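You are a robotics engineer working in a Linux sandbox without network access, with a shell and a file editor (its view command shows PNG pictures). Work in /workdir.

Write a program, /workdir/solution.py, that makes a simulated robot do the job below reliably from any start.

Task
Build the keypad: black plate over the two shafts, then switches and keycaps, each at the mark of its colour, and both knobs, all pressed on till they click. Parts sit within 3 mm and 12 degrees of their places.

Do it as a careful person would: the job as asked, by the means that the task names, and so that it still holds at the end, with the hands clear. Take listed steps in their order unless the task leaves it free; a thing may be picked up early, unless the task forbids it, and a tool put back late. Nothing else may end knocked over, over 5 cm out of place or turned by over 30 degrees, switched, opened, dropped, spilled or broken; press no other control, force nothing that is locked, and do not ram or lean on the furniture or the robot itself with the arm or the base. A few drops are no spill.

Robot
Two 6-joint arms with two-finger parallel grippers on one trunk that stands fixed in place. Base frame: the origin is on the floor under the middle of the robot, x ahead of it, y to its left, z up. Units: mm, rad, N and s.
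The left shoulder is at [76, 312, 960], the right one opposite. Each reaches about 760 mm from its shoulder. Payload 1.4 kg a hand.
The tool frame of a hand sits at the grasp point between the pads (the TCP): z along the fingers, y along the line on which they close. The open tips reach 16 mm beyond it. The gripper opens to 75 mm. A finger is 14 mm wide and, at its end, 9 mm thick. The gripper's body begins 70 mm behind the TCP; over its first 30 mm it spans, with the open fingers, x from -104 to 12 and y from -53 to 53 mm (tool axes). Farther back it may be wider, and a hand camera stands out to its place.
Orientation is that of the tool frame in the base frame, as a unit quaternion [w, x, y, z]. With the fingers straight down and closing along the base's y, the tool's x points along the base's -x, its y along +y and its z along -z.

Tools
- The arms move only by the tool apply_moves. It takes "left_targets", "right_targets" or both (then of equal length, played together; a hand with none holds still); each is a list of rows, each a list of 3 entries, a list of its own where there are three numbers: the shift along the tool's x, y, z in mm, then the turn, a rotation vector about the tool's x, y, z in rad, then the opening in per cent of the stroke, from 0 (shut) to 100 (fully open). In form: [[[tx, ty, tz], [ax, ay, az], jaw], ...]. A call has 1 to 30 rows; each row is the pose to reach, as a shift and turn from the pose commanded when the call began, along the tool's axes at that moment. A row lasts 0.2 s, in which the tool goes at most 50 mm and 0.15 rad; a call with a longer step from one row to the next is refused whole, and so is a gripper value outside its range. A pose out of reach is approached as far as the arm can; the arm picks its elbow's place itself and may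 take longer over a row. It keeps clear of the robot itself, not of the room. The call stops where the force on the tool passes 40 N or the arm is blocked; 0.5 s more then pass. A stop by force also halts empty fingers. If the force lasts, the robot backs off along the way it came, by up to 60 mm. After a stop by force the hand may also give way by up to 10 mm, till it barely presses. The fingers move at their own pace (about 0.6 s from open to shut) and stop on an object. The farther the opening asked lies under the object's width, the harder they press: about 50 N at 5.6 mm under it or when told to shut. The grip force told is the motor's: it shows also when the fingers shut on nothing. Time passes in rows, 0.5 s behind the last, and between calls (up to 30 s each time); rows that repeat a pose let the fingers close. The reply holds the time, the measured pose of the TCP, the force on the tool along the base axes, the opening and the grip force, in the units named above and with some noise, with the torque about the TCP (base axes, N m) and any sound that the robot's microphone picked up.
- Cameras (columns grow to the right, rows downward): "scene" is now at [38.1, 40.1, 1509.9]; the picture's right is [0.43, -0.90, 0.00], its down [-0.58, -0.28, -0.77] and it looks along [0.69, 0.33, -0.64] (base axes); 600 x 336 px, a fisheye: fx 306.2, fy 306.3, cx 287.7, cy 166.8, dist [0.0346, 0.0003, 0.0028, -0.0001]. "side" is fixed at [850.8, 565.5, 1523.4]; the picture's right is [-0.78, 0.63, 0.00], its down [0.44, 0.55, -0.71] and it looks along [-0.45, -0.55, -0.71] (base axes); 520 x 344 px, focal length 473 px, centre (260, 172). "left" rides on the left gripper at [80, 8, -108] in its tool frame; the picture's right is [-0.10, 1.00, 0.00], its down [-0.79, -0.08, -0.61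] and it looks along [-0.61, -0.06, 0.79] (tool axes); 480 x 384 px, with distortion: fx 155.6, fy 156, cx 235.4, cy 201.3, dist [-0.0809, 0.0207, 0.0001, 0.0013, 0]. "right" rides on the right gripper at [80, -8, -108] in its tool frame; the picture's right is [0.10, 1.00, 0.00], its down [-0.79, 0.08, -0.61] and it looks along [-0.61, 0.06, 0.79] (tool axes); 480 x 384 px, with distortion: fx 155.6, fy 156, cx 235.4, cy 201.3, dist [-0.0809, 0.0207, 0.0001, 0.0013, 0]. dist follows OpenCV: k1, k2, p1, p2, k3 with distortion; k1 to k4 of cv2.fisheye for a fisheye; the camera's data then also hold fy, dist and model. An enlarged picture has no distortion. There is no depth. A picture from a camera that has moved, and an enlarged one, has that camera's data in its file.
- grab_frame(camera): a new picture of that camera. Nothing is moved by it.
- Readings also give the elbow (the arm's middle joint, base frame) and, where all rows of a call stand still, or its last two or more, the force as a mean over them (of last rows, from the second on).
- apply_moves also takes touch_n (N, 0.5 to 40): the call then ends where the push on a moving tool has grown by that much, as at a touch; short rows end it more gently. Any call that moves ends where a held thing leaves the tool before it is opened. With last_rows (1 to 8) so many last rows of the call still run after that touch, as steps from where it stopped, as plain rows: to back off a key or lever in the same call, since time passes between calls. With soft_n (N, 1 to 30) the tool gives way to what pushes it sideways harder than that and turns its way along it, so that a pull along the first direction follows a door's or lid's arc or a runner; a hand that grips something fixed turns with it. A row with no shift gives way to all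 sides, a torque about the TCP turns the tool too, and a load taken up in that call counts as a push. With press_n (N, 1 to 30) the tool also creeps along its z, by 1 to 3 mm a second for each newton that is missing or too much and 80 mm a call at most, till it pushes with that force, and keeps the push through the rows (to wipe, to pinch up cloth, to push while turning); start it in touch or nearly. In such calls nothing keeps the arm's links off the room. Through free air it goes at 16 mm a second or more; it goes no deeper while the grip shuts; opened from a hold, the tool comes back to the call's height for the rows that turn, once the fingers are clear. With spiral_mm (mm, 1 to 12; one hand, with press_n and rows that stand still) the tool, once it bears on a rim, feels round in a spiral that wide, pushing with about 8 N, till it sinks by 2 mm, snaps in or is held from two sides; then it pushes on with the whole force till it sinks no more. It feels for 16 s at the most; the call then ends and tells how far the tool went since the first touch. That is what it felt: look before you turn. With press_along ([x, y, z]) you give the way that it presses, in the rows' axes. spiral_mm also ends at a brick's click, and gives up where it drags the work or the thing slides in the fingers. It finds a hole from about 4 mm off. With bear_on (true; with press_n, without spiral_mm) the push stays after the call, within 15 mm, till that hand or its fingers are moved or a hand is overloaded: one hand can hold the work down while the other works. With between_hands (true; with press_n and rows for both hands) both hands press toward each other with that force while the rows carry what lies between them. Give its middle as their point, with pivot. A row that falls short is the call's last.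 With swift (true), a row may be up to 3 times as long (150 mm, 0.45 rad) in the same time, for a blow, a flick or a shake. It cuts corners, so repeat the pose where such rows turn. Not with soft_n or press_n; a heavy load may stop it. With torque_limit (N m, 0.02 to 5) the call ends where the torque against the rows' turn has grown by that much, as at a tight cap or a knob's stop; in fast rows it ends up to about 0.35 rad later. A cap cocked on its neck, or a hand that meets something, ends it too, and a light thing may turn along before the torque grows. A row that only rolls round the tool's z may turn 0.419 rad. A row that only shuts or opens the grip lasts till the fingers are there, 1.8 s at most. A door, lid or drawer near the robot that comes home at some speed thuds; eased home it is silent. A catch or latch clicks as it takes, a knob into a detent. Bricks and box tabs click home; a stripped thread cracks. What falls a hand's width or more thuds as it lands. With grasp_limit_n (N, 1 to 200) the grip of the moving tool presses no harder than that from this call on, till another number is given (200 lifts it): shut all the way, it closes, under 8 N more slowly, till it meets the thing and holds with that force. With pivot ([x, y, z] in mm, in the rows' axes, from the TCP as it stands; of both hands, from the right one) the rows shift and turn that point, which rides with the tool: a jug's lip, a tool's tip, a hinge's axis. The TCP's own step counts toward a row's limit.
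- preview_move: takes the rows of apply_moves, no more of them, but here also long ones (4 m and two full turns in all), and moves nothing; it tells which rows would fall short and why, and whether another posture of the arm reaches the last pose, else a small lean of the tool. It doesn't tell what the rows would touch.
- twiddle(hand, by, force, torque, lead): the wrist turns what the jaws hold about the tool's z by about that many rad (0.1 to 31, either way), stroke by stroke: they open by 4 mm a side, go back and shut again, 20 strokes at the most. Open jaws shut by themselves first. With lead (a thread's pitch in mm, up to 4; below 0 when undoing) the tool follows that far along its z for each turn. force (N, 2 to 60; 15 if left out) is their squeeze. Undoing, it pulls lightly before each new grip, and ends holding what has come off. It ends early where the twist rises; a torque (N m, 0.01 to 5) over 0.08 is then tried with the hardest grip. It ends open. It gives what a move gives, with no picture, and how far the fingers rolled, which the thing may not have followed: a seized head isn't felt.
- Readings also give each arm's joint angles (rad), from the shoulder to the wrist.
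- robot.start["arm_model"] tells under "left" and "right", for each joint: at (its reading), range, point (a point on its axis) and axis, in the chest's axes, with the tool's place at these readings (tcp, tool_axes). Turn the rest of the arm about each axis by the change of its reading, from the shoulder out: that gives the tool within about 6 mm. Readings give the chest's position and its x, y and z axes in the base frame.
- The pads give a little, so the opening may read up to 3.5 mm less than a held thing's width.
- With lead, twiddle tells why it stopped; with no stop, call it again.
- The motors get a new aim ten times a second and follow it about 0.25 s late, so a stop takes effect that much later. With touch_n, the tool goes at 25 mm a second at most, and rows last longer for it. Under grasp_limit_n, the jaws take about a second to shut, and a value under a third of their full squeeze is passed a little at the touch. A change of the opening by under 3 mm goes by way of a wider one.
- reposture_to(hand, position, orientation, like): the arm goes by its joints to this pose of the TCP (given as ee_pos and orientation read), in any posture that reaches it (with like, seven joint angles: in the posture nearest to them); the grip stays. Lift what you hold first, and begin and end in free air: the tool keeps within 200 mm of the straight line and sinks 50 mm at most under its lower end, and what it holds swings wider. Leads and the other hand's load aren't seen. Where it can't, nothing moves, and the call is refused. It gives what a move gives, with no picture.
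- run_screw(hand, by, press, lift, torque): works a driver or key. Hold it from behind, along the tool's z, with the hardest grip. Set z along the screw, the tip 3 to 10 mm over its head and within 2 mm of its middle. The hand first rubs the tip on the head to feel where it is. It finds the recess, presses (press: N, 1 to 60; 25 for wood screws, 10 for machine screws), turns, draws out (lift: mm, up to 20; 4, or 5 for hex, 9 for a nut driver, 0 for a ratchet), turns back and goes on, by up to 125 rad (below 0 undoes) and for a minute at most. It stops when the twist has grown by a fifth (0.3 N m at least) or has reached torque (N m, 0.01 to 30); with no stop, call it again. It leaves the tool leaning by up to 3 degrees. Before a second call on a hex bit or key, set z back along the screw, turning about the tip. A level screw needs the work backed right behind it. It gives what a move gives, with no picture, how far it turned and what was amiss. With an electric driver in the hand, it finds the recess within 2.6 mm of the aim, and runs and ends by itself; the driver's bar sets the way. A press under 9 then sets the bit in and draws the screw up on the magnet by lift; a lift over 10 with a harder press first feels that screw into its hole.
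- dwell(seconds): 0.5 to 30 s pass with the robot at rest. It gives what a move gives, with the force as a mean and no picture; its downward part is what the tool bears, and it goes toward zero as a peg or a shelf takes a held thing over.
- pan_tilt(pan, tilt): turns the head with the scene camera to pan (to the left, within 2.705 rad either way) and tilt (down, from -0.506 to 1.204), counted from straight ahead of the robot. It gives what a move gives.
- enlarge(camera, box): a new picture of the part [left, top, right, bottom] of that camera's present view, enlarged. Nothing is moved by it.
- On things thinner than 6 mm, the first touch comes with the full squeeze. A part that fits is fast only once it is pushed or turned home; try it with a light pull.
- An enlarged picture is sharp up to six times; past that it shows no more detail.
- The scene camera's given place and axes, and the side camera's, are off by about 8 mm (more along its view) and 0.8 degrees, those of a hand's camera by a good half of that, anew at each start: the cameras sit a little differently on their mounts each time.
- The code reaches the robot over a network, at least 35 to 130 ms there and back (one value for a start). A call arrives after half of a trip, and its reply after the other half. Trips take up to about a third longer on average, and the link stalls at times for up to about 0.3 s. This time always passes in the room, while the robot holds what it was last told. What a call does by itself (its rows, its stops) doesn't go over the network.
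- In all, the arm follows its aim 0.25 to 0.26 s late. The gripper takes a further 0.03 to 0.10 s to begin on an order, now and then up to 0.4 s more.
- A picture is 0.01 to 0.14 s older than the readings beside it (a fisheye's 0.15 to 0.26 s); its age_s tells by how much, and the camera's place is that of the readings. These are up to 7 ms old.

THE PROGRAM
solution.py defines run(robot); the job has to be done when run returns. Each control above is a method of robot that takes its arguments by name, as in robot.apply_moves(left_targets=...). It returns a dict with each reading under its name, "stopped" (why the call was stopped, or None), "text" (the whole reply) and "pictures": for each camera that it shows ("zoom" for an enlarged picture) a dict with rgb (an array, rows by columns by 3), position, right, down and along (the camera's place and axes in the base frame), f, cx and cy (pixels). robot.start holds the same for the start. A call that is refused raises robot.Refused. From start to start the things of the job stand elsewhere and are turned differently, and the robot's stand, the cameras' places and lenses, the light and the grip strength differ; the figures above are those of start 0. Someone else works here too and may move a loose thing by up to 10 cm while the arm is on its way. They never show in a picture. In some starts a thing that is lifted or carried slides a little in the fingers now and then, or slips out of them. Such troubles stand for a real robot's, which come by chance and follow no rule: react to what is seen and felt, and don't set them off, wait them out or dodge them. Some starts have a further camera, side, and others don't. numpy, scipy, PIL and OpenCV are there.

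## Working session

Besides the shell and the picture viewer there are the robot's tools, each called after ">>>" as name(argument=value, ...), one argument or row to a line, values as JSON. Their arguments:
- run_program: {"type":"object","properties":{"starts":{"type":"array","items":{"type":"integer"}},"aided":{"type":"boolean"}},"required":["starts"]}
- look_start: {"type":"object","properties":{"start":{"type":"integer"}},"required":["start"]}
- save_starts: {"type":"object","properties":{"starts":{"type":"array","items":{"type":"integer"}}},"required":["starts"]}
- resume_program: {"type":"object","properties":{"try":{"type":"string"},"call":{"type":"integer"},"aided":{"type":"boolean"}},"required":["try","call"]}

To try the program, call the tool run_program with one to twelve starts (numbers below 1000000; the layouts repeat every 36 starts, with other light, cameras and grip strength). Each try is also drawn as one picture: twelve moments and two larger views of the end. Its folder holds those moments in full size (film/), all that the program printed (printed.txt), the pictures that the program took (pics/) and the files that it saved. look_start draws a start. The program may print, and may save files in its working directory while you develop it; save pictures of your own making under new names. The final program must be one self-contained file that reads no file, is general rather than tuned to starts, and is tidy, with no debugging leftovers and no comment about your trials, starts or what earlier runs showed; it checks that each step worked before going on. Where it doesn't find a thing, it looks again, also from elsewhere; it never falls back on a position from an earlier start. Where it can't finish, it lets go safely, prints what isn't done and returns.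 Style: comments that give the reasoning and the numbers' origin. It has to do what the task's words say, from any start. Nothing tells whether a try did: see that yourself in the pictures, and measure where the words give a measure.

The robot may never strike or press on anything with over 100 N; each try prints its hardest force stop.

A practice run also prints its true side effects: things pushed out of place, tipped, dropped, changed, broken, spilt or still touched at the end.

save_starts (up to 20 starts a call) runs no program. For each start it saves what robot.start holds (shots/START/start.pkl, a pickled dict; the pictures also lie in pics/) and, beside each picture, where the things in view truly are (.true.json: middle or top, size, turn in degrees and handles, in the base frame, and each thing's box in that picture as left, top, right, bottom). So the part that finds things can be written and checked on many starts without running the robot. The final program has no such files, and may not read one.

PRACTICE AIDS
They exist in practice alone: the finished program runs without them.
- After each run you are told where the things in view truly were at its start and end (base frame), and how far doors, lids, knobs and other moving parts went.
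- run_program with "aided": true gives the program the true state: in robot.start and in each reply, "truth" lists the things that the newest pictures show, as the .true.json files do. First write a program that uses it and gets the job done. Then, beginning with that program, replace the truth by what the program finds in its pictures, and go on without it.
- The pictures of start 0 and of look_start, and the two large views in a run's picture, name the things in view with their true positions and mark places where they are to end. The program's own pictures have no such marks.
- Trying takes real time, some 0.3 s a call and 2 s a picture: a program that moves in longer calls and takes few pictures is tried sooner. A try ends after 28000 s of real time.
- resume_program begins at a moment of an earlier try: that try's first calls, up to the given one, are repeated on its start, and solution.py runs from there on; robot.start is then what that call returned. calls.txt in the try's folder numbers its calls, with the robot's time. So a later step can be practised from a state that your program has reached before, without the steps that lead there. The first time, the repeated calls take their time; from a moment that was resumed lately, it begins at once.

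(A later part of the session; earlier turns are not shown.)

View /workdir/dev/a.png

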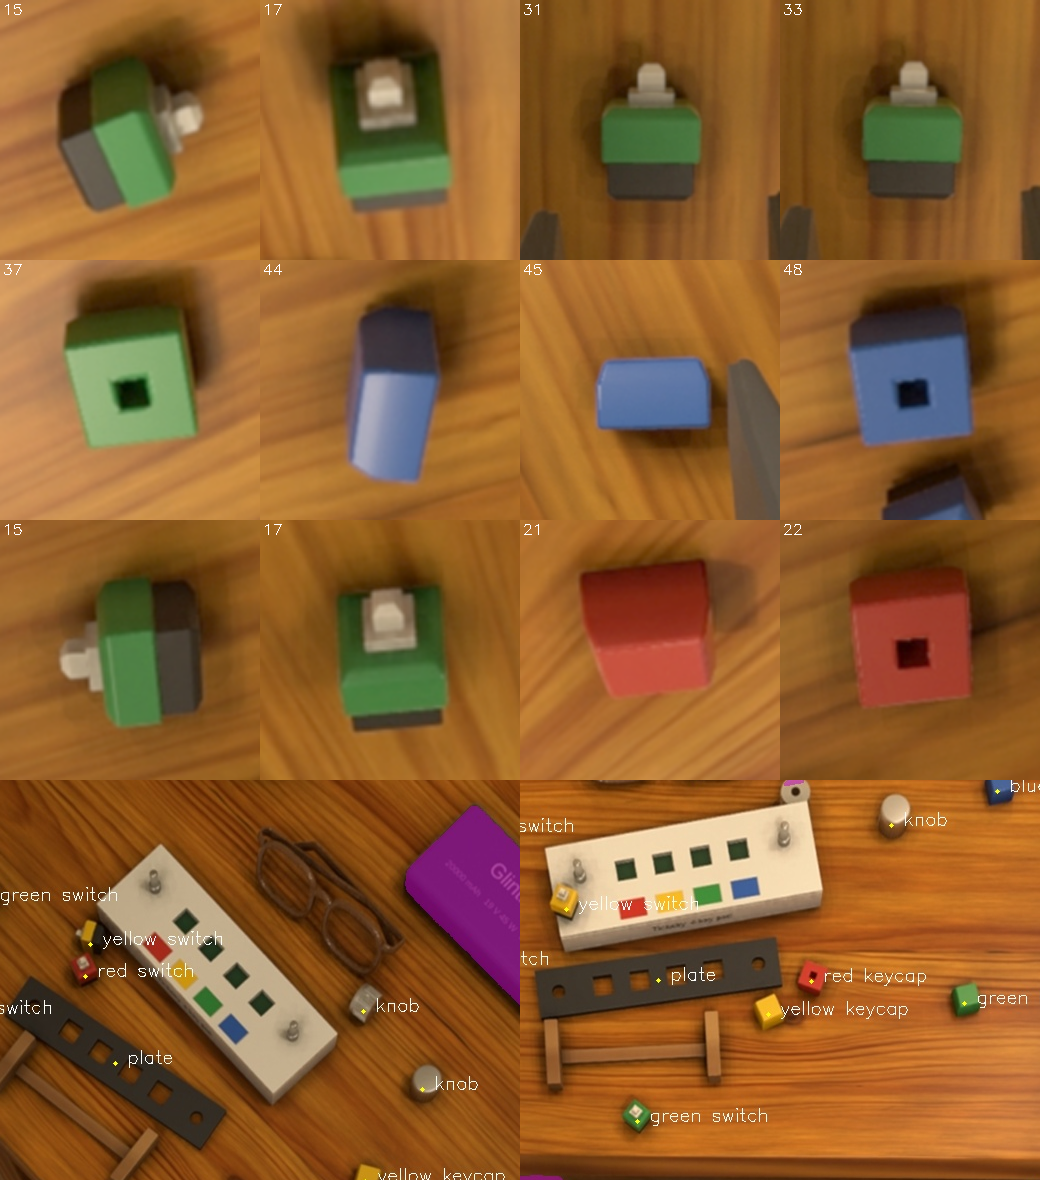

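```bash
cd /workdir && wc -l src/*.py && ls runs | tail -20 && cat dev/x11.py
```

```text
   103 src/a_geom.py
   225 src/b_shapes.py
   236 src/c_vision.py
   310 src/d_arm.py
    87 src/e_survey.py
   139 src/f_bench.py
   191 src/g_plan.py
   659 src/h_work.py
  1950 total
030_start72
030_start96
031_start109
031_start116
031_start118
031_start121
031_start122
031_start123
031_start124
031_start126
031_start127
031_start131
031_start134
031_start138
032_start157
032_start164
032_start165
032_start166
032_start169
032_start61
import os,re
START=int(re.findall(r'start(\d+)', os.getcwd())[0])
def topple(b, part):
    "lay the part over by 82 degrees, onward from how it lies"
    for _ in range(4):
        pl=Planner(b.bench,b.arms,part,[])
        grips=[Grip(part,-30*DEG,skew=np.pi if part.lie.angle else 0),Grip(part,52*DEG)]
        cost,arm,grip,hand=pl.first_allowed(pl.grasps(part.pose,grips))
        log('topple',part.name,cost,part.lie.angle/DEG)
        if cost>12: raise Setback('no topple')
        if not arm.calibrated: b.calibrate(arm,5)
        elif b.take(arm,part,hand): break
    else: raise Setback('no topple')
    load=b.load; t=tilt_of(arm.pose)
    points=np.vstack([carry(load.held,part.shape.corners),box_corners((-7,0,0),(7,0,16))])
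    held=turn('y',(52*DEG if t<0 else -30*DEG)-t)@load.held; local=carry(inverse(held),points)
    load.held=held@shift(*local[:-8,:2].mean(0),local[:,2].min()); part.lie=part.lies[0]; load.right=lambda:None
    b.put_down(); part.upset=True
def peek(b,part):
    arm=[a for a in b.busy][0]
    b.travel(arm,hand_pose(part.pose[:3,3]+90*UP,np.arctan2(*(part.pose[:3,3]-arm.root)[1::-1]),15*DEG),40)
    part.pose,part.lie,_=b.spot(arm,part)
def set_right(b,part):
    if b.stale or part.pose is None: b.survey()
    b.find(part)
    for _ in range(6):
        if not part.lie.angle:
            peek(b,part)
            if not part.lie.angle: log('UPRIGHT',part.name,true_of(part)); return
        cost,arm,hand,seat=Planner(b.bench,b.arms,part,b.failures).plan()
        if not arm.calibrated: b.calibrate(arm,5)
        elif b.take(arm,part,hand): b.put_down()
def drop(b,part,frac):
    for _ in range(4):
        cost,arm,hand,seat=Planner(b.bench,b.arms,part,b.failures).plan()
        if not arm.calibrated: b.calibrate(arm,5)
        elif b.take(arm,part,hand): break
    up=shift(z=b.bench.level+95-arm.pose[2,3])@arm.pose; arm.line(up,20)
    goal=arm.within_reach(shift(*(b.bench.case-up)[:2,3])@up)
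    poses=arm.swing(arm.pose,goal); k=int(frac*len(poses)); o=arm.read
    arm.call(arm.robot.apply_moves,**{arm.hand+'_targets':[arm.rows([to_vector(inverse(o)@arm.as_read(p))],0 if i<k else part.width+12)[arm.hand+'_targets'][0] for i,p in enumerate(poses[:30])]})
    arm.grip(part.width+12); b.load=None; part.upset=True; b.stale=True; log('DROPPED',part.name)
def run(robot):
    b=Builder(robot); b.begin(); P=b.bench.parts
    if START%36==13:
        b.bench.parts[3].__dict__  
        for part in (P[0],P[3]):
            for k in range(4):
                if not part.home and not b.attempt(b.fit,part,np.inf): part.upset=True; b.attempt(b.recover)
    elif START in (61,):
        for k in range(5):
            if not P[0].home and not b.attempt(b.fit,P[0],np.inf): P[0].upset=True; b.attempt(b.recover)
    elif START%2==0:
        near=lambda ps:sorted(ps,key=lambda p:min(np.hypot(*(p.pose[:3,3]-a.root)[:2]) for a in b.arms))
        sw,ca,kn=near(P[1:5]),near(P[5:9]),near(P[9:])
        for part,n in ((sw[0],1),(ca[0],1),(ca[1],2),(kn[0],1)):
            for k in range(n):
                if b.attempt(topple,b,part): b.attempt(peek,b,part)
                b.attempt(b.recover)
            b.stale=True
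            for k in range(3):
                if b.attempt(set_right,b,part): break
                b.attempt(b.recover)
    else:
        for part,frac in zip((P[1],P[2],P[5],P[6],P[9],P[10],P[0]),(.3,.5,.3,.5,.3,.5,.45)):
            if b.stale: b.survey()
            if part.pose is not None: b.attempt(drop,b,part,frac); b.attempt(b.recover)
        b.survey()
        for part in P:
            if part.upset and part.kind!='plate':
                for k in range(2):
                    if b.attempt(set_right,b,part): break
                    b.attempt(b.recover)
        for k in range(4):
            if not P[0].home and not b.attempt(b.fit,P[0],np.inf): b.attempt(b.recover)
    b.wind_up()
```

```bash
cd /workdir && cat src/h_work.py
```

```text
# ------------------------------------------------------------------ the work

def surround(shape, pose, margin):
    return carry(pose, box_corners(shape.corners.min(0) - margin, shape.corners.max(0) + margin))


class Load:
    """A part in a hand."""

    def __init__(self, arm, part, held):
        self.arm, self.part = arm, part
        # Its pose in the tool frame: as last seen, and as it was gripped.
        self.held = self.gripped = held
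        self.clicks = arm.clicks

    @property
    def pose(self):
        return self.arm.pose @ self.held

    @property
    def clicked(self):
        return self.arm.clicks > self.clicks

    @property
    def lost(self):
        # The pads give by up to 3.5 mm.
        return self.arm.opening < self.part.width - 4

    def hand_for(self, pose):
        return pose @ inverse(self.held)

    def offsets(self, place):
        """Of the part's middle, or of the plate's two holes, from where they belong."""
        points = [(x, 0, 0) for x in (SHAFT_X if self.part.kind == "plate" else (0,))]
        return carry(self.pose, points) - carry(place, points)

    def stands(self, higher):
        """It is known to be this much higher than it was seen, so it is that much nearer the camera."""
        sight = (self.pose @ shift(z=self.part.lie.middle) - self.arm.pose @ self.arm.mount)[:3, 3]
        self.held = self.gripped = inverse(self.arm.pose) @ shift(*sight * higher / sight[2]) @ self.pose
        log("  bias", sight * higher / sight[2])  # DBG

    def right(self):
        """Takes the part to stand as nearly upright as the hand can lean for, on whatever is lowest then."""
        part = self.part
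        held, part.lie = self.held @ part.lie.tip, part.lies[0]
        points = np.vstack([carry(held, part.shape.corners), box_corners((-PAD_HALF, 0, 0), (PAD_HALF, 0, PAD_END))])
        held = turn("y", -excess_tilt(inverse(held))) @ held
        local = carry(inverse(held), points)
        self.held = held @ shift(*local[:-8, :2].mean(0), local[:, 2].min())

    def astray(self, place):
        return np.linalg.norm(self.offsets(place)[:, :2], axis=1).max()


class Builder:
    def __init__(self, robot):
        self.robot = robot
        self.arms = [Arm(robot, "left"), Arm(robot, "right")]
        self.bench = None
        self.head_error = np.eye(4)
        self.stale = True
        self.busy = set(self.arms)
        self.load = None
        self.failures = []

    # -------------------------------------------------------------- getting about

    def park(self, arm):
        """Out to the side and high, where it hides nothing and is in no one's way."""
        if arm in self.busy:
            goal = hand_pose((135, 580 * arm.side, arm.root[2] + 90), 75 * DEG * arm.side, 15 * DEG)
            self.travel(arm, goal)
            self.busy.remove(arm)

    def travel(self, arm, goal, jaw=None):
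        """Up, across and down. Across it goes with the TCP 95 mm over the table, which clears
        the case and the clutter, or higher where one end or the robot's beam calls for it."""
        for other in self.arms:
            if other is not arm and self.bench:
                self.park(other)
        self.busy.add(arm)
        start, goal = arm.pose, arm.within_reach(goal)
        height = max(start[2, 3], goal[2, 3], self.bench.level + 95 if self.bench else 0)
        points = hand_points(arm.STROKE)
        if self.load and self.load.arm is arm:
            points = np.vstack([points, carry(self.load.held, self.load.part.shape.corners)])
        for height in height + np.arange(0, 200, 20):
            rise, fall = (arm.over(pose, height - pose[2, 3]) for pose in (start, goal))
            if min(box_distance(carry(pose, points), *BEAM).min() for pose in arm.swing(rise, fall)) > 15:
                break
        if height > start[2, 3] + 5:
            arm.line(rise, 20)
        if not any(arm.follow([*arm.swing(arm.pose, fall), fall], jaw) for _ in range(3)):
            raise Setback(f"the {arm.hand} arm does not get across")
        if height > goal[2, 3] + 5:
            arm.line(goal, 25)

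    # -------------------------------------------------------------- looking

    def overview(self, pan):
        for arm in self.arms:
            self.park(arm)
        # At this tilt the picture holds all that the arms can reach; six boxes tile that part.
        call = self.arms[0].call
        call(self.robot.pan_tilt, pan=pan, tilt=1.1)
        view = join([call(self.robot.enlarge, camera="scene", box=[x, y, x + 160, y + 120])["pictures"]["zoom"]
                     for y in (40, 165) for x in (48, 208, 368)])
        view.pose = self.head_error @ view.pose
        return view

    def vantages(self):
        """Views from the hands: back at the foot of the beam, which the head cannot see, and then farther out."""
        middle = self.bench.case[1, 3] if self.bench else 0
        height = self.bench.level + 160 if self.bench else self.arms[0].root[2] - 40
        for x, tilt in ((290, -20), (420, 0)):
            for y in sorted((-500, -300, -100, 100, 300, 500), key=lambda y: (y * middle < 0, abs(y - middle))):
                arm = self.arms[y < 0]
                self.travel(arm, hand_pose((x, y, height), 0, tilt * DEG), Arm.STROKE)
                yield arm, arm.look(carry(arm.pose, box_corners((-80, -150, 170), (150, 150, 170))))

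    def begin(self):
        """Finds the case, and through it the table's height and the errors of head and arm."""
        orders = list(itertools.permutations(COLOURS))
        # A table's top lies some 200 mm under the shoulders; the marks' spacing tells just where.
        guess = self.arms[0].root[2] - 200
        for pan in (0.0, 0.5, -0.5):
            view = self.overview(pan)
            if found := find_case(view, guess, orders):
                break
        else:
            view = None
            found = next(filter(None, (find_case(sight, guess, orders, [arm.fingers()], lean=0.1)
                                       for arm, sight in self.vantages())), None)
        if not found:
            raise Setback("the case is nowhere to be seen")
        bench = self.bench = Bench(*found)
        seen = bench.case
        self.calibrate(min(self.arms, key=lambda arm: np.linalg.norm(arm.root - seen[:3, 3])), 15)
        bench.level = bench.case[2, 3] - CASE_HEIGHT
        # The head's picture is off by up to 3 cm; if by more, the case has been moved since.
        if view and distance(seen, bench.case) < 35:
            self.head_error = bench.case @ inverse(seen)
            view.pose = self.head_error @ view.pose
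            self.survey(view)

    def survey(self, view=None):
        bench = self.bench
        view = view or self.overview(0.0)
        found = find_case(view, bench.case[2, 3], [bench.order], fitted=bench.placed)
        if found:
            view.balance(view.colour_cast(found[0], []))
            if distance(found[0], bench.case) > 10:
                bench.case = upright((*found[0][:2, 3], bench.case[2, 3]), yaw_of(found[0]))
        loose = [part for part in bench.parts if not part.placed and not (self.load and self.load.part is part)]
        for part in loose:
            part.pose = None
        bench.identify(view, loose, [], 0.3)
        bench.map_clutter(view)
        self.stale = False
        show_map(bench, view)  # DBG

    def find(self, part):
        views = self.vantages()
        while part.pose is None:
            arm, view = next(views, (None, None))
            if not view:
                raise Setback(f"the {part.name} is nowhere to be seen")
            self.bench.identify(view, [part], [arm.fingers()], 0.55)

    def in_the_way(self, arm):
        carried = [(self.load.part.shape, self.load.pose)] if self.load else []
        return [arm.fingers(), *carried]

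    def see_case(self, arm, lean=0.015):
        """Measures the case from the hand as it stands, and returns the view."""
        bench = self.bench
        shape, guess = case_shape(bench.order), level_off(bench.case)
        others = self.in_the_way(arm) + bench.scenery()[1:]
        for margin in (12 if arm.calibrated else 35, 120, 12):
            view = arm.look(surround(shape, guess, margin))
            if margin < 100:
                pose, share = fit_case(view, bench.order, guess, others, lean)
                log("case", pv(pose), share, sketch(view, shape, pose, others), dump("case", view, shape, guess, others))  # DBG
                if share > (0.6 if arm.calibrated and distance(pose, guess) < 6 else 0.8):
                    bench.case = pose
                    return view
            found = find_case(view, guess[2, 3], [bench.order], self.in_the_way(arm), bench.placed, lean)
            log("case lost", found and pv(found[0]))  # DBG
            if found:
                guess = level_off(found[0])
        raise Setback("the case is not where it was")

    def see_part(self, arm, part, guess, spread, reaches, others):
        view = arm.look(surround(part.shape, guess, 5))
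        others = [arm.fingers(), *others]
        pose, share = track(part.shape, guess, [view], others, spread, reaches)
        log("part", part.name, pv(pose), "moved", pv(inverse(guess) @ pose), share, sketch(view, part.shape, pose, others), dump(part.name, view, part.shape, guess, others))  # DBG
        return pose, share, view

    # -------------------------------------------------------------- calibration

    def calibrate(self, arm, doubt):
        """The camera sits some 5 mm off its given place, and the wrist's joints read up to 6 degrees
        wrong. The fingertips show the first. The case shows the second: it stands level, and in one
        place (known to doubt mm), from whichever side it is seen."""
        bench, known = self.bench, level_off(self.bench.case)
        middle = carry(known, (0, -7, 0))
        outward = unit((middle - arm.root) * (1, 1, 0))
        sights, casts, tips = [], [], (0, np.eye(4))
        for turned, tilt in ((0, 10), (0, 38), (-60, 10), (60, 10), (-30, 35), (30, 35)):
            heading = np.arctan2(outward[1], outward[0]) + turned * DEG
            poses = (hand_pose(middle + (90 + 0.5 * back) * UP - back * outward, heading, tilt * DEG)
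                     for back in range(0, 400, 20))
            pose = next((pose for pose in poses if arm.strain(pose) < 1), None)
            if pose is None or unit(carry(inverse(pose @ arm.mount), middle))[2] < np.cos(42 * DEG):
                continue
            self.travel(arm, pose, Arm.STROKE)
            if tips[0] < 0.95:
                tips = max(tips, arm.see_fingertips(), key=lambda fit: fit[0])
                arm.mount = tips[1] if tips[0] > 0.6 else arm.mount
            try:
                view = self.see_case(arm, 0.1)
            except Setback:
                continue
            sights.append((arm.read, inverse(view.pose) @ bench.case))
            casts.append(arm.gains * view.colour_cast(bench.case, [arm.fingers(), *bench.scenery()]))
            arm.gains = np.median(casts, axis=0)
            bench.case, tweak, misfit = arm.fit_offsets(sights, known, doubt)
        if not sights or tips[0] < 0.6 or misfit > 5:
            arm.offsets, bench.case = np.zeros(6), known
            raise Setback(f"the {arm.hand} arm's views of the case do not agree")
        arm.mount = tweak @ arm.mount
        way = arm.zeroing(arm.offsets)
        log("zeroing", way, "gains", arm.gains, "known", (known - shift(*way) @ bench.case)[:3, 3])  # DBG
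        # Two arms still disagree by some mm on where the case is, so the second goes by the first.
        if any(other.calibrated for other in self.arms) and distance(shift(*way) @ bench.case, known) < 12:
            way = (known - bench.case)[:3, 3]
        arm.displace(way)
        bench.case = shift(*way) @ bench.case
        log("displace", way, bench.case[:3, 3])  # DBG
        arm.calibrated = True

    # -------------------------------------------------------------- taking a part

    def spot(self, arm, part):
        """Finds the part from above, where it was or anywhere within 13 cm of that: (pose, lie, view)."""
        bench = self.bench
        others = [arm.fingers(), *bench.scenery(part)]
        for margin in (30, 120):
            view = arm.look(surround(part.shape, part.pose, margin))
            seen = bench.sightings(view, part, others, part.pose)
            if part.kind == "plate":
                # Its patch may run into a finger's, so it is also sought by its edges alone.
                starts = [part.pose @ shift(z=z) for z in (-8, 0, 8)]
                seen.append((*fit_lie(view, part, part.lie, starts, others, 8), part.lie))
            else:
                seen = [fit for fit in seen if all(distance(fit[1], other) > 13 for _, other in bench.scenery(part)[1:])]
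            if good := [fit for fit in seen if fit[0] > 0.55]:
                _, pose, lie = max(good, key=lambda fit: fit[0] - distance(fit[1], part.pose) / 400)
                log("spot", part.name, pv(pose), "off", pose[:3, 3] - part.pose[:3, 3], [round(float(s[0]), 2) for s in seen], lie.angle / DEG, sketch(view, lie.shape, pose, others, sc=1), dump("spot " + part.name, view, lie.shape, pose, others), true_of(part))  # DBG
                return part.settled(pose), lie, view
            log("not spotted", part.name, [(round(float(q), 2), pv(T), l.angle / DEG) for q, T, l in seen], sketch(view, part.shape, part.pose, others, sc=1), dump("spot " + part.name, view, part.shape, part.pose, others), true_of(part))  # DBG
        bench.mistakes.append((part.name, part.pose))
        raise Setback(f"the {part.name} is not where it was seen")

    def take(self, arm, part, hand):
        """Takes the part with the hand so placed; False if the part turns out to lie otherwise."""
        part.pose = part.nearest(part.pose, turn("z", heading_of(hand)))
        grip = inverse(part.pose) @ hand
        across = abs(carry(inverse(grip), part.shape.corners)[:, 1])
        opening = (part.width if part.kind == "knob" else 2 * across.max()) + TAKE_GAP
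        self.travel(arm, backed_off(hand, 65), opening)
        before, lay = part.pose, part.lie
        pose, part.lie, above = self.spot(arm, part)
        pose = part.pose = part.nearest(pose, before)
        if (part.lie is not lay or distance(pose, before) > 15 or abs(yaw_of(inverse(pose) @ before)) > 15 * DEG
                or arm.strain(pose @ grip) == np.inf or not arm.allowed(pose @ grip, opening)):
            return False
        self.straddle(arm, part, grip, above)
        arm.grip(0)
        if not part.width - 4 < arm.opening < opening - TAKE_GAP + 2.5:
            arm.grip(opening)
            raise Setback(f"the fingers missed the {part.name}")
        # Closing, they push the part to the middle, and turn it square if it nearly was.
        nip = shift(grip[0, 3] * (part.kind == "plate"), 0, part.lie.middle)
        held = inverse(arm.pose) @ part.pose @ nip
        askew = wrap(np.arctan2(-held[1, 0], held[1, 1]), 2 * np.pi / max(part.lie.turns, 2))
< truncated lines 291-363 >
...EG) @ shift(-nip)
                      for x in (-5, 0, 5) for pitch in (-14, -7, 0, 7, 14)]
            slid, better = max((track(part.shape, start, [view], [arm.fingers(), *others], spread, (4, 2, 1, 0.6))
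                                for start in starts), key=lambda fit: fit[1])
            log("  slid?", pv(inverse(pose) @ slid), better)  # DBG
            if better > max(share + 0.05, 0.7) and TILTS[0] < tilt_of(inverse(slid) @ arm.pose) < TILTS[-2]:
                pose, share, load.gripped = slid, better, inverse(arm.pose) @ slid
        if share < 0.45:
            raise Setback(f"the {part.name} sits badly in the fingers")
        load.held = inverse(arm.pose) @ pose

    def let_go(self, gap):
        arm, part = self.load.arm, self.load.part
        part.pose = level_off(self.load.pose)
        arm.grip(arm.opening + gap + 1)
        self.load = None
        arm.line(arm.over(arm.pose, 35), 10)

    def put_down(self):
        arm, part = self.load.arm, self.load.part
        self.load.right()
        cost, hand = Planner(self.bench, self.arms, part, self.failures).lay_down(arm, self.load.held)
        if cost == np.inf:
            raise Setback(f"there is no free place for the {part.name}")
        self.travel(arm, shift(z=25) @ hand)
        arm.line(shift(z=6) @ hand, 8)
        arm.feel(hand)
        self.let_go(TAKE_GAP)

    # -------------------------------------------------------------- fitting a part

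    def bring(self, seat):
        """Carries the held part over its seat, and after the case if that has been moved."""
        load, bench = self.load, self.bench
        arm, part = load.arm, load.part
        for _ in range(3):
            before = bench.case
            self.travel(arm, load.hand_for(shift(z=part.entry + 32) @ before @ seat))
            try:
                self.see_case(arm)
                if distance(bench.case, before) < 12:
                    return seat
                self.stale = True
            except Setback:
                self.survey()
            planner = Planner(bench, self.arms, part, self.failures)
            cost, seat = planner.seat_for(arm, inverse(load.held))
            if cost > planner.best_seat(*planner.best_fitter())[0] + RELAY:
                raise Setback(f"the case has been moved, and the {part.name} needs another grip")
        raise Setback("the case cannot be made out from the hand")

    def see_seat(self, seat):
        """The held part's seat in the base frame. A switch goes by its hole in the plate, which
        has 1 mm of play."""
        arm, bench = self.load.arm, self.bench
        view = self.see_case(arm)
        if self.load.part.kind != "switch":
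            return bench.case @ seat
        others = [*self.in_the_way(arm), *bench.fitted()[1:]]
        plate, share = track(bench.plate.shape, bench.case, [view], others,
                             (0.001, 0.001, 0.01, 0.7, 0.7, 0.05), (2, 1, 0.6))
        log("  plate", pv(inverse(bench.case) @ plate), share)  # DBG
        if share < 0.4 and len(bench.placed) == 1:
            bench.plate.home = False
            raise Setback("the plate has been moved")
        return (plate if share > 0.5 else bench.case) @ seat

    def hover(self, seat, place, rim, heights, bound):
        """Steers the held part to just over the rim of its seat, looking after each move.
        Gives the seat's pose, or None if the part is not in line with it."""
        load = self.load
        for attempt in range(4):
            for height in heights:
                load.arm.line(load.hand_for(shift(z=rim + height) @ place), 4)
                place = self.see_seat(seat)
                log("  MISS", load.part.name, pv(shift(z=-rim) @ inverse(place) @ load.pose))  # DBG
                # Already in: pulling it out again might lift the case.
                if load.clicked or load.offsets(place)[:, 2].max() < rim - 2.5:
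                    return place
            if load.astray(place) < bound * (1 + 0.3 * attempt):
                return place
        return None

    def try_seat(self, seat, rim, heights, bound):
        """Lines the part up and dabs it at its seat till it goes in. Gives how high over it it stays."""
        load = self.load
        place = self.hover(seat, self.see_seat(seat), rim, heights, bound)
        if place is None:
            return np.inf
        # Half of the error that is left is chance, so half is corrected.
        lead = (load.pose - place)[:2, 3] / 2
        for dab in range(4):
            # 3 N is enough for the part to go in, and too little to wrench it if it has missed.
            # It lifts off again only when the aim is 15 mm over the rim.
            if not load.clicked:
                load.arm.press(load.hand_for(shift(*lead, -2) @ place), 3, dab and rim + 17)
            if load.clicked:
                self.see_case(load.arm); log("  ON", load.part.name, pv(inverse(self.bench.case @ seat) @ load.pose))  # DBG
                return 0.0
            place = self.see_seat(seat)
            log("  TOUCH", load.part.name, pv(inverse(place) @ load.pose))  # DBG
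            high = (load.pose - place)[2, 3]
            if abs(high - rim) > min(rim / 2, load.part.sunk) or load.astray(place) > 6:
                break
            if load.part.kind == "knob":
                # The shaft under it tells its height, and so its distance, better than its looks.
                load.stands(0.75 * (rim - high))
            # Friction makes one dab land within 0.5 mm of the last, so the miss can be led.
            lead -= 0.8 * (load.pose - place)[:2, 3]
        return high

    def insert(self, seat):
        """Brings the held part to its seat and pushes it on; lets go only once it is on."""
        load, bench = self.load, self.bench
        arm, part = load.arm, load.part
        seat = self.bring(seat)
        # One camera is least sure along its line of sight, so later tries aim nearer and farther.
        for ahead in (0, 0, 1.2, -1.2, 2.4, -2.4):
            arm.line(load.hand_for(shift(z=part.entry + 14) @ bench.case @ seat), 8)
            self.see_load()
            # Fingertips that stand out under the plate meet the case before it does.
            floor = -min(0, carry(inverse(load.held), hand_points(arm.opening))[:, 2].min()) * (part.kind == "plate")
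            high = self.try_seat(seat @ shift(ahead), part.entry, (7, 2.5), 1.2)
            if high > part.entry - part.sunk + floor / 2:
                continue
            if part.kind == "plate":
                # On the shafts it has 2 mm of play, but over their collars, 4.5 mm high, only 1.
                for _ in range(4):
                    if high > floor + 2.5 or high > 2.5 and load.astray(bench.case @ seat) > 0.9:
                        high = self.try_seat(seat, max(COLLAR, floor), (2,), 0.7)
            else:
                # The catches take up to 10 N, and the joints' friction may eat 5.
                for force in (10, 16):
                    if not load.clicked:
                        arm.press(load.hand_for(shift(z=-2) @ bench.case @ seat), force)
                        self.see_case(arm); log("  ON2", part.name, pv(inverse(bench.case @ seat) @ load.pose), load.clicked)  # DBG
                if part.kind == "keycap" and not load.clicked:
                    # So it is not over the stem but on it, 3 mm high.
                    load.stands(np.clip(3 - high, 0, 3))
                    continue
            return self.leave()
        raise Setback(f"the {part.name} does not go on")

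    @property
    def unheard(self):
        """How many clicks are missing: each part but the plate clicks once as it catches."""
        placed = sum(part.kind != "plate" for part in self.bench.placed)
        return max(0, placed - sum(arm.clicks for arm in self.arms))

    def leave(self):
        """Lets go of the part in its seat. It is home if it has clicked and is seen there."""
        arm, part = self.load.arm, self.load.part
        arm.ease()
        part.placed = True
        # Between two keycaps there is room for a finger and 1 mm more.
        narrow = part.kind == "keycap" and abs(arm.pose[:3, 1] @ self.bench.case[:3, 0]) > 0.7
        self.let_go(LEAVE_GAP - 1.9 * narrow)
        part.home = part.kind != "plate" and not self.unheard and self.see_seated(arm, part) is not None

    def see_seated(self, arm, part):
        """How high the part's top stands over where it belongs; None if it is not there at all."""
        bench = self.bench
        self.see_case(arm)
        place, others = bench.case @ part.seat, bench.scenery(part)
        pose, share, view = self.see_part(arm, part, place, (0.02, 0.02, 0.02, 1, 1, 2), (5, 3, 1.5, 0.6), others)
        error, bare = inverse(place) @ pose, False
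        if part.kind == "keycap":
            # A bare switch has the same colour and much of the same outline, so that is tried too.
            switch = bench.switch_under(part)
            others = [arm.fingers(), *(other for other in others if other[0] is not switch.shape)]
            bare = track(switch.shape, bench.case @ switch.seat, [view], others,
                         (0.02, 0.02, 0.02, 1, 1, 1), (1.5, 0.6))[1] > 0.7
        log("  CHECK", part.name, pv(error), share, bare, self.unheard, true_of(part))  # DBG
        if share < 0.35 or bare or np.hypot(*error[:2, 3]) > 3.5:
            return None
        return carry(error, part.shape.corners)[:, 2].max() - part.top

    def finish(self, part):
        """Presses on a part in its seat with shut fingers, till no click is missing."""
        bench = self.bench
        arm, hand = Planner(bench, [arm for arm in self.arms if arm.calibrated], part, self.failures).best_presser()
        log("plan press", part.name, arm.hand, tilt_of(hand) / DEG, heading_of(hand) / DEG)  # DBG
        relative = inverse(level_off(bench.case)) @ hand
        self.travel(arm, shift(z=30) @ hand, 0)
        # A catch takes up to 13 N as read, and the joints' friction may hide as much as 5 N.
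        for force in (10, None) if part.kind == "plate" else (13, 22, None):
            high = self.see_seated(arm, part)
            if high is None:
                part.placed, part.pose = False, None
                raise Setback(f"the {part.name} is not in its place")
            part.home = part.kind != "plate" and not self.unheard
            if part.home or not force:
                break
            hand = shift(z=max(high - 1, 0)) @ level_off(bench.case) @ relative
            arm.line(shift(z=8) @ hand, 8)
            arm.line(shift(z=3) @ hand, 3)
            arm.press(shift(z=-2) @ hand, force)
            arm.ease()
            arm.line(arm.over(hand, 30), 10)
        # The plate has no catch: it is home if it lies flat now. So is a part whose click went unheard.
        part.home = part.home or high < 2.5
        if not part.home:
            raise Setback(f"the {part.name} stands proud of its seat")

    # -------------------------------------------------------------- the whole job

    def fit(self, part, limit):
        """Gets a part home, unless the grasp would cost more than limit."""
        self.recover()
        if self.stale or part.pose is None and not part.placed:
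            self.survey()
        if part.placed:
            return self.finish(part)
        self.find(part)
        for _ in range(10):
            cost, arm, hand, seat = Planner(self.bench, self.arms, part, self.failures).plan()
            if cost > limit:
                return None
            if not arm.calibrated:
                self.calibrate(arm, 5)
            elif self.take(arm, part, hand):
                if seat is not None:
                    return self.insert(seat)
                self.put_down()
        raise Setback(f"the {part.name} does not come within reach")

    def recover(self):
        """Empties a hand that a setback has left holding something."""
        load = self.load
        if not load:
            return
        if load.lost:
            # Lost over its seat, it may well have dropped in; that is looked at first.
            seat = self.bench.case @ load.part.seat
            load.part.placed = distance(load.pose, seat) < 6 and not load.part.lie.angle
            self.load = None
        elif load.clicked:
            self.leave()
        else:
            self.survey()
            self.put_down()

    def ready(self, part):
        """Whether what lies under the part is on."""
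        if part.kind == "keycap":
            return self.bench.switch_under(part).home
        return part.kind == "plate" or self.bench.plate.home

    def attempt(self, step, *arguments):
        """Runs a step. After a setback the table has to be looked at anew, and the hand's pose
        is one to avoid."""
        try:
            step(*arguments)
            return True
        except Setback as setback:
            log("SETBACK", str(setback))  # DBG
            print(f"Setback: {setback}.")
            self.stale = True
            self.failures += [(arm, arm.pose) for arm in self.busy]
            return False

    def fit_all(self):
        """Takes the kinds of part in their order, and gives each part seven tries. One that is hard
        to get at waits for the others of its kind, since they may be what stands in its way."""
        tries = dict.fromkeys(self.bench.parts, 0)
        while waiting := [part for part in tries if tries[part] < 7 and not part.home and self.ready(part)]:
            fellows = [part for part in waiting if part.kind == waiting[0].kind]
            part = min(fellows, key=lambda part: (not part.placed, tries[part]))
            tries[part] += 1
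            limit = 4 if tries[part] == 1 and len(fellows) > 1 else np.inf
            if not self.attempt(self.fit, part, limit):
                part.upset = True
                self.attempt(self.recover)

    def build(self):
        if any(self.attempt(self.begin) for _ in range(3)):
            self.fit_all()
            # If a click is missing, something may have come loose. A push on a keycap goes
            # through to its switch.
            for part in self.bench.placed:
                part.home &= not (self.unheard and part.kind in ("keycap", "knob"))
            self.fit_all()

    def wind_up(self):
        """Leaves the hands empty and clear of the work, and tells what is not done."""
        if not any(self.attempt(self.recover) for _ in range(3)) and self.load:
            self.attempt(self.let_go, TAKE_GAP)
        for arm in self.arms:
            any(self.attempt(self.park, arm) for _ in range(2))
        left = [part.name for part in self.bench.parts if not part.home] if self.bench else ["all of the keypad"]
        print(f"Not done: {', '.join(left)}." if left else "The keypad is built.")


def run(robot):
    builder = Builder(robot)
    builder.build()
    builder.wind_up()
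```

```bash
cd /workdir && sed -n 286,366p src/h_work.py
```

```text
            raise Setback(f"the fingers missed the {part.name}")
        # Closing, they push the part to the middle, and turn it square if it nearly was.
        nip = shift(grip[0, 3] * (part.kind == "plate"), 0, part.lie.middle)
        held = inverse(arm.pose) @ part.pose @ nip
        askew = wrap(np.arctan2(-held[1, 0], held[1, 1]), 2 * np.pi / max(part.lie.turns, 2))
        held = shift(y=-held[1, 3]) @ held @ turn("z", askew * (abs(askew) < SKEW / 2)) @ inverse(nip)
        self.load, part.pose = Load(arm, part, held), None
        log("held0", pv(held))  # DBG
        return True

    def straddle(self, arm, part, grip, above):
        """Lowers the open fingers round the part, in stages with a look after each: the arm misses
        its aim by a few per cent of a move."""
        spotted, low, middle = part.pose, part.lie.low, part.lie.middle

        def standing_on(level):
            point = above.at_height(carry(spotted, (0, 0, middle)), level + middle)
            return upright(point - middle * UP, yaw_of(spotted))

        def error(guess, spread):
            others, eye = self.bench.scenery(part), (arm.pose @ arm.mount)[:3, 3]
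            # Behind the case it may be hidden; then the last sight of it has to do.
            if in_sight(carry(part.pose, part.shape.corners), eye, others).mean() > 0.35:
                sway = min(part.sway, 0.05)
                pose, share, _ = self.see_part(arm, part, guess, (sway, sway, 0.1, *spread), (5, 3, 1.5, 0.6), others)
                plain = in_sight(surround(part.shape, part.pose, 2), eye, others).mean() > 0.7
                if plain and share < 0.3:
                    raise Setback(f"the {part.name} was lost from sight")
                if plain or share > 0.65 and distance(pose, part.pose) < 4:
                    part.pose = part.nearest(part.settled(pose), part.pose)
            log("  take error", (inverse(upright(arm.pose[:3, 3], yaw_of(arm.pose))) @ part.pose @ grip)[:3, 3])  # DBG
            return (inverse(upright(arm.pose[:3, 3], yaw_of(arm.pose))) @ part.pose @ grip)[:3, 3]

        # Keycaps and knobs mirror the wood, so that their size tells their distance to 4 mm only.
        # The fingertips feel for the table, on which the line of sight then places them.
        by_touch = part.kind in ("keycap", "knob")
        guess, spread = spotted, (3, 3, 3)
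        if spotted[2, 3] < self.bench.level + (10 if by_touch else -8):
            part.pose = guess = standing_on(self.bench.level)
            spread = (3, 3, 1)
        for height in (22, 15, 15):
            arm.line(arm.over(part.pose @ grip, height), 10)
            if abs(error(guess, spread)[1]) < 2.5:
                break
        if by_touch:
            arm.line(arm.over(part.pose @ grip, 4 - low), 5)
            touch = arm.feel(shift(z=-low) @ part.pose @ grip)
            level = carry(touch, [(PAD_HALF, 0, PAD_END), (-PAD_HALF, 0, PAD_END)])[:, 2].min()
            log("  felt", level, "seen", spotted[2, 3], "bench", self.bench.level)  # DBG
            part.pose = guess = standing_on(level)
            spread = (1.5, 1.5, 0.2)
        # A switch must be held clear of the plate that it sinks into; a knob is high enough for more.
        bounds = np.array([1.8, 2.0, 2.5 if part.lie.angle else {"keycap": 1.5, "knob": 2.5}.get(part.kind, 1.0)])
        for attempt in range(7):
            if attempt:
                arm.hop(arm.over(part.pose @ grip, 0))
            elif not by_touch or low > 2:
                arm.line(arm.over(part.pose @ grip, 0), 5)
            if (abs(error(guess, spread)) < bounds * min(1 + 0.25 * attempt, 2)).all():
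                return
        raise Setback(f"the fingers do not get round the {part.name}")

    def see_load(self):
        """Measures the part in the fingers. Its distance is known best from how it was gripped,
        unless it has slid."""
        load = self.load
        arm, part = load.arm, load.part
        if load.lost:
            raise Setback(f"the {part.name} slipped out")
        roll, play = {"plate": (0.1, 1.5), "switch": (0.01, 1.5), "keycap": (0.01, 0.5), "knob": (0.01, 0.5)}[part.kind]
        guess, others = arm.pose @ load.gripped, self.bench.scenery()
        pose, share, view = self.see_part(arm, part, guess, (roll, 0.03, 0.02, 1.5, 0.5, play), (2.5, 1.2, 0.6), others)
        moved = to_vector(inverse(guess) @ pose)
        if share < 0.5 or np.linalg.norm(moved[3:]) > 2.5 or abs(moved[1]) > 4 * DEG:
            # Between the pads it can only shift and pitch. A knob's top tells little of its distance.
            spread = (roll, 0.1, 0.02, 2, 0.5, 0.5 if part.kind == "knob" else 2)
            nip = carry(inverse(load.gripped), (0, 0, PAD_END - 4))[0]
            starts = [guess @ shift(nip + x) @ turn("y", pitch * DEG) @ shift(-nip)
                      for x in (-5, 0, 5) for pitch in (-14, -7, 0, 7, 14)]
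            slid, better = max((track(part.shape, start, [view], [arm.fingers(), *others], spread, (4, 2, 1, 0.6))
                                for start in starts), key=lambda fit: fit[1])
```

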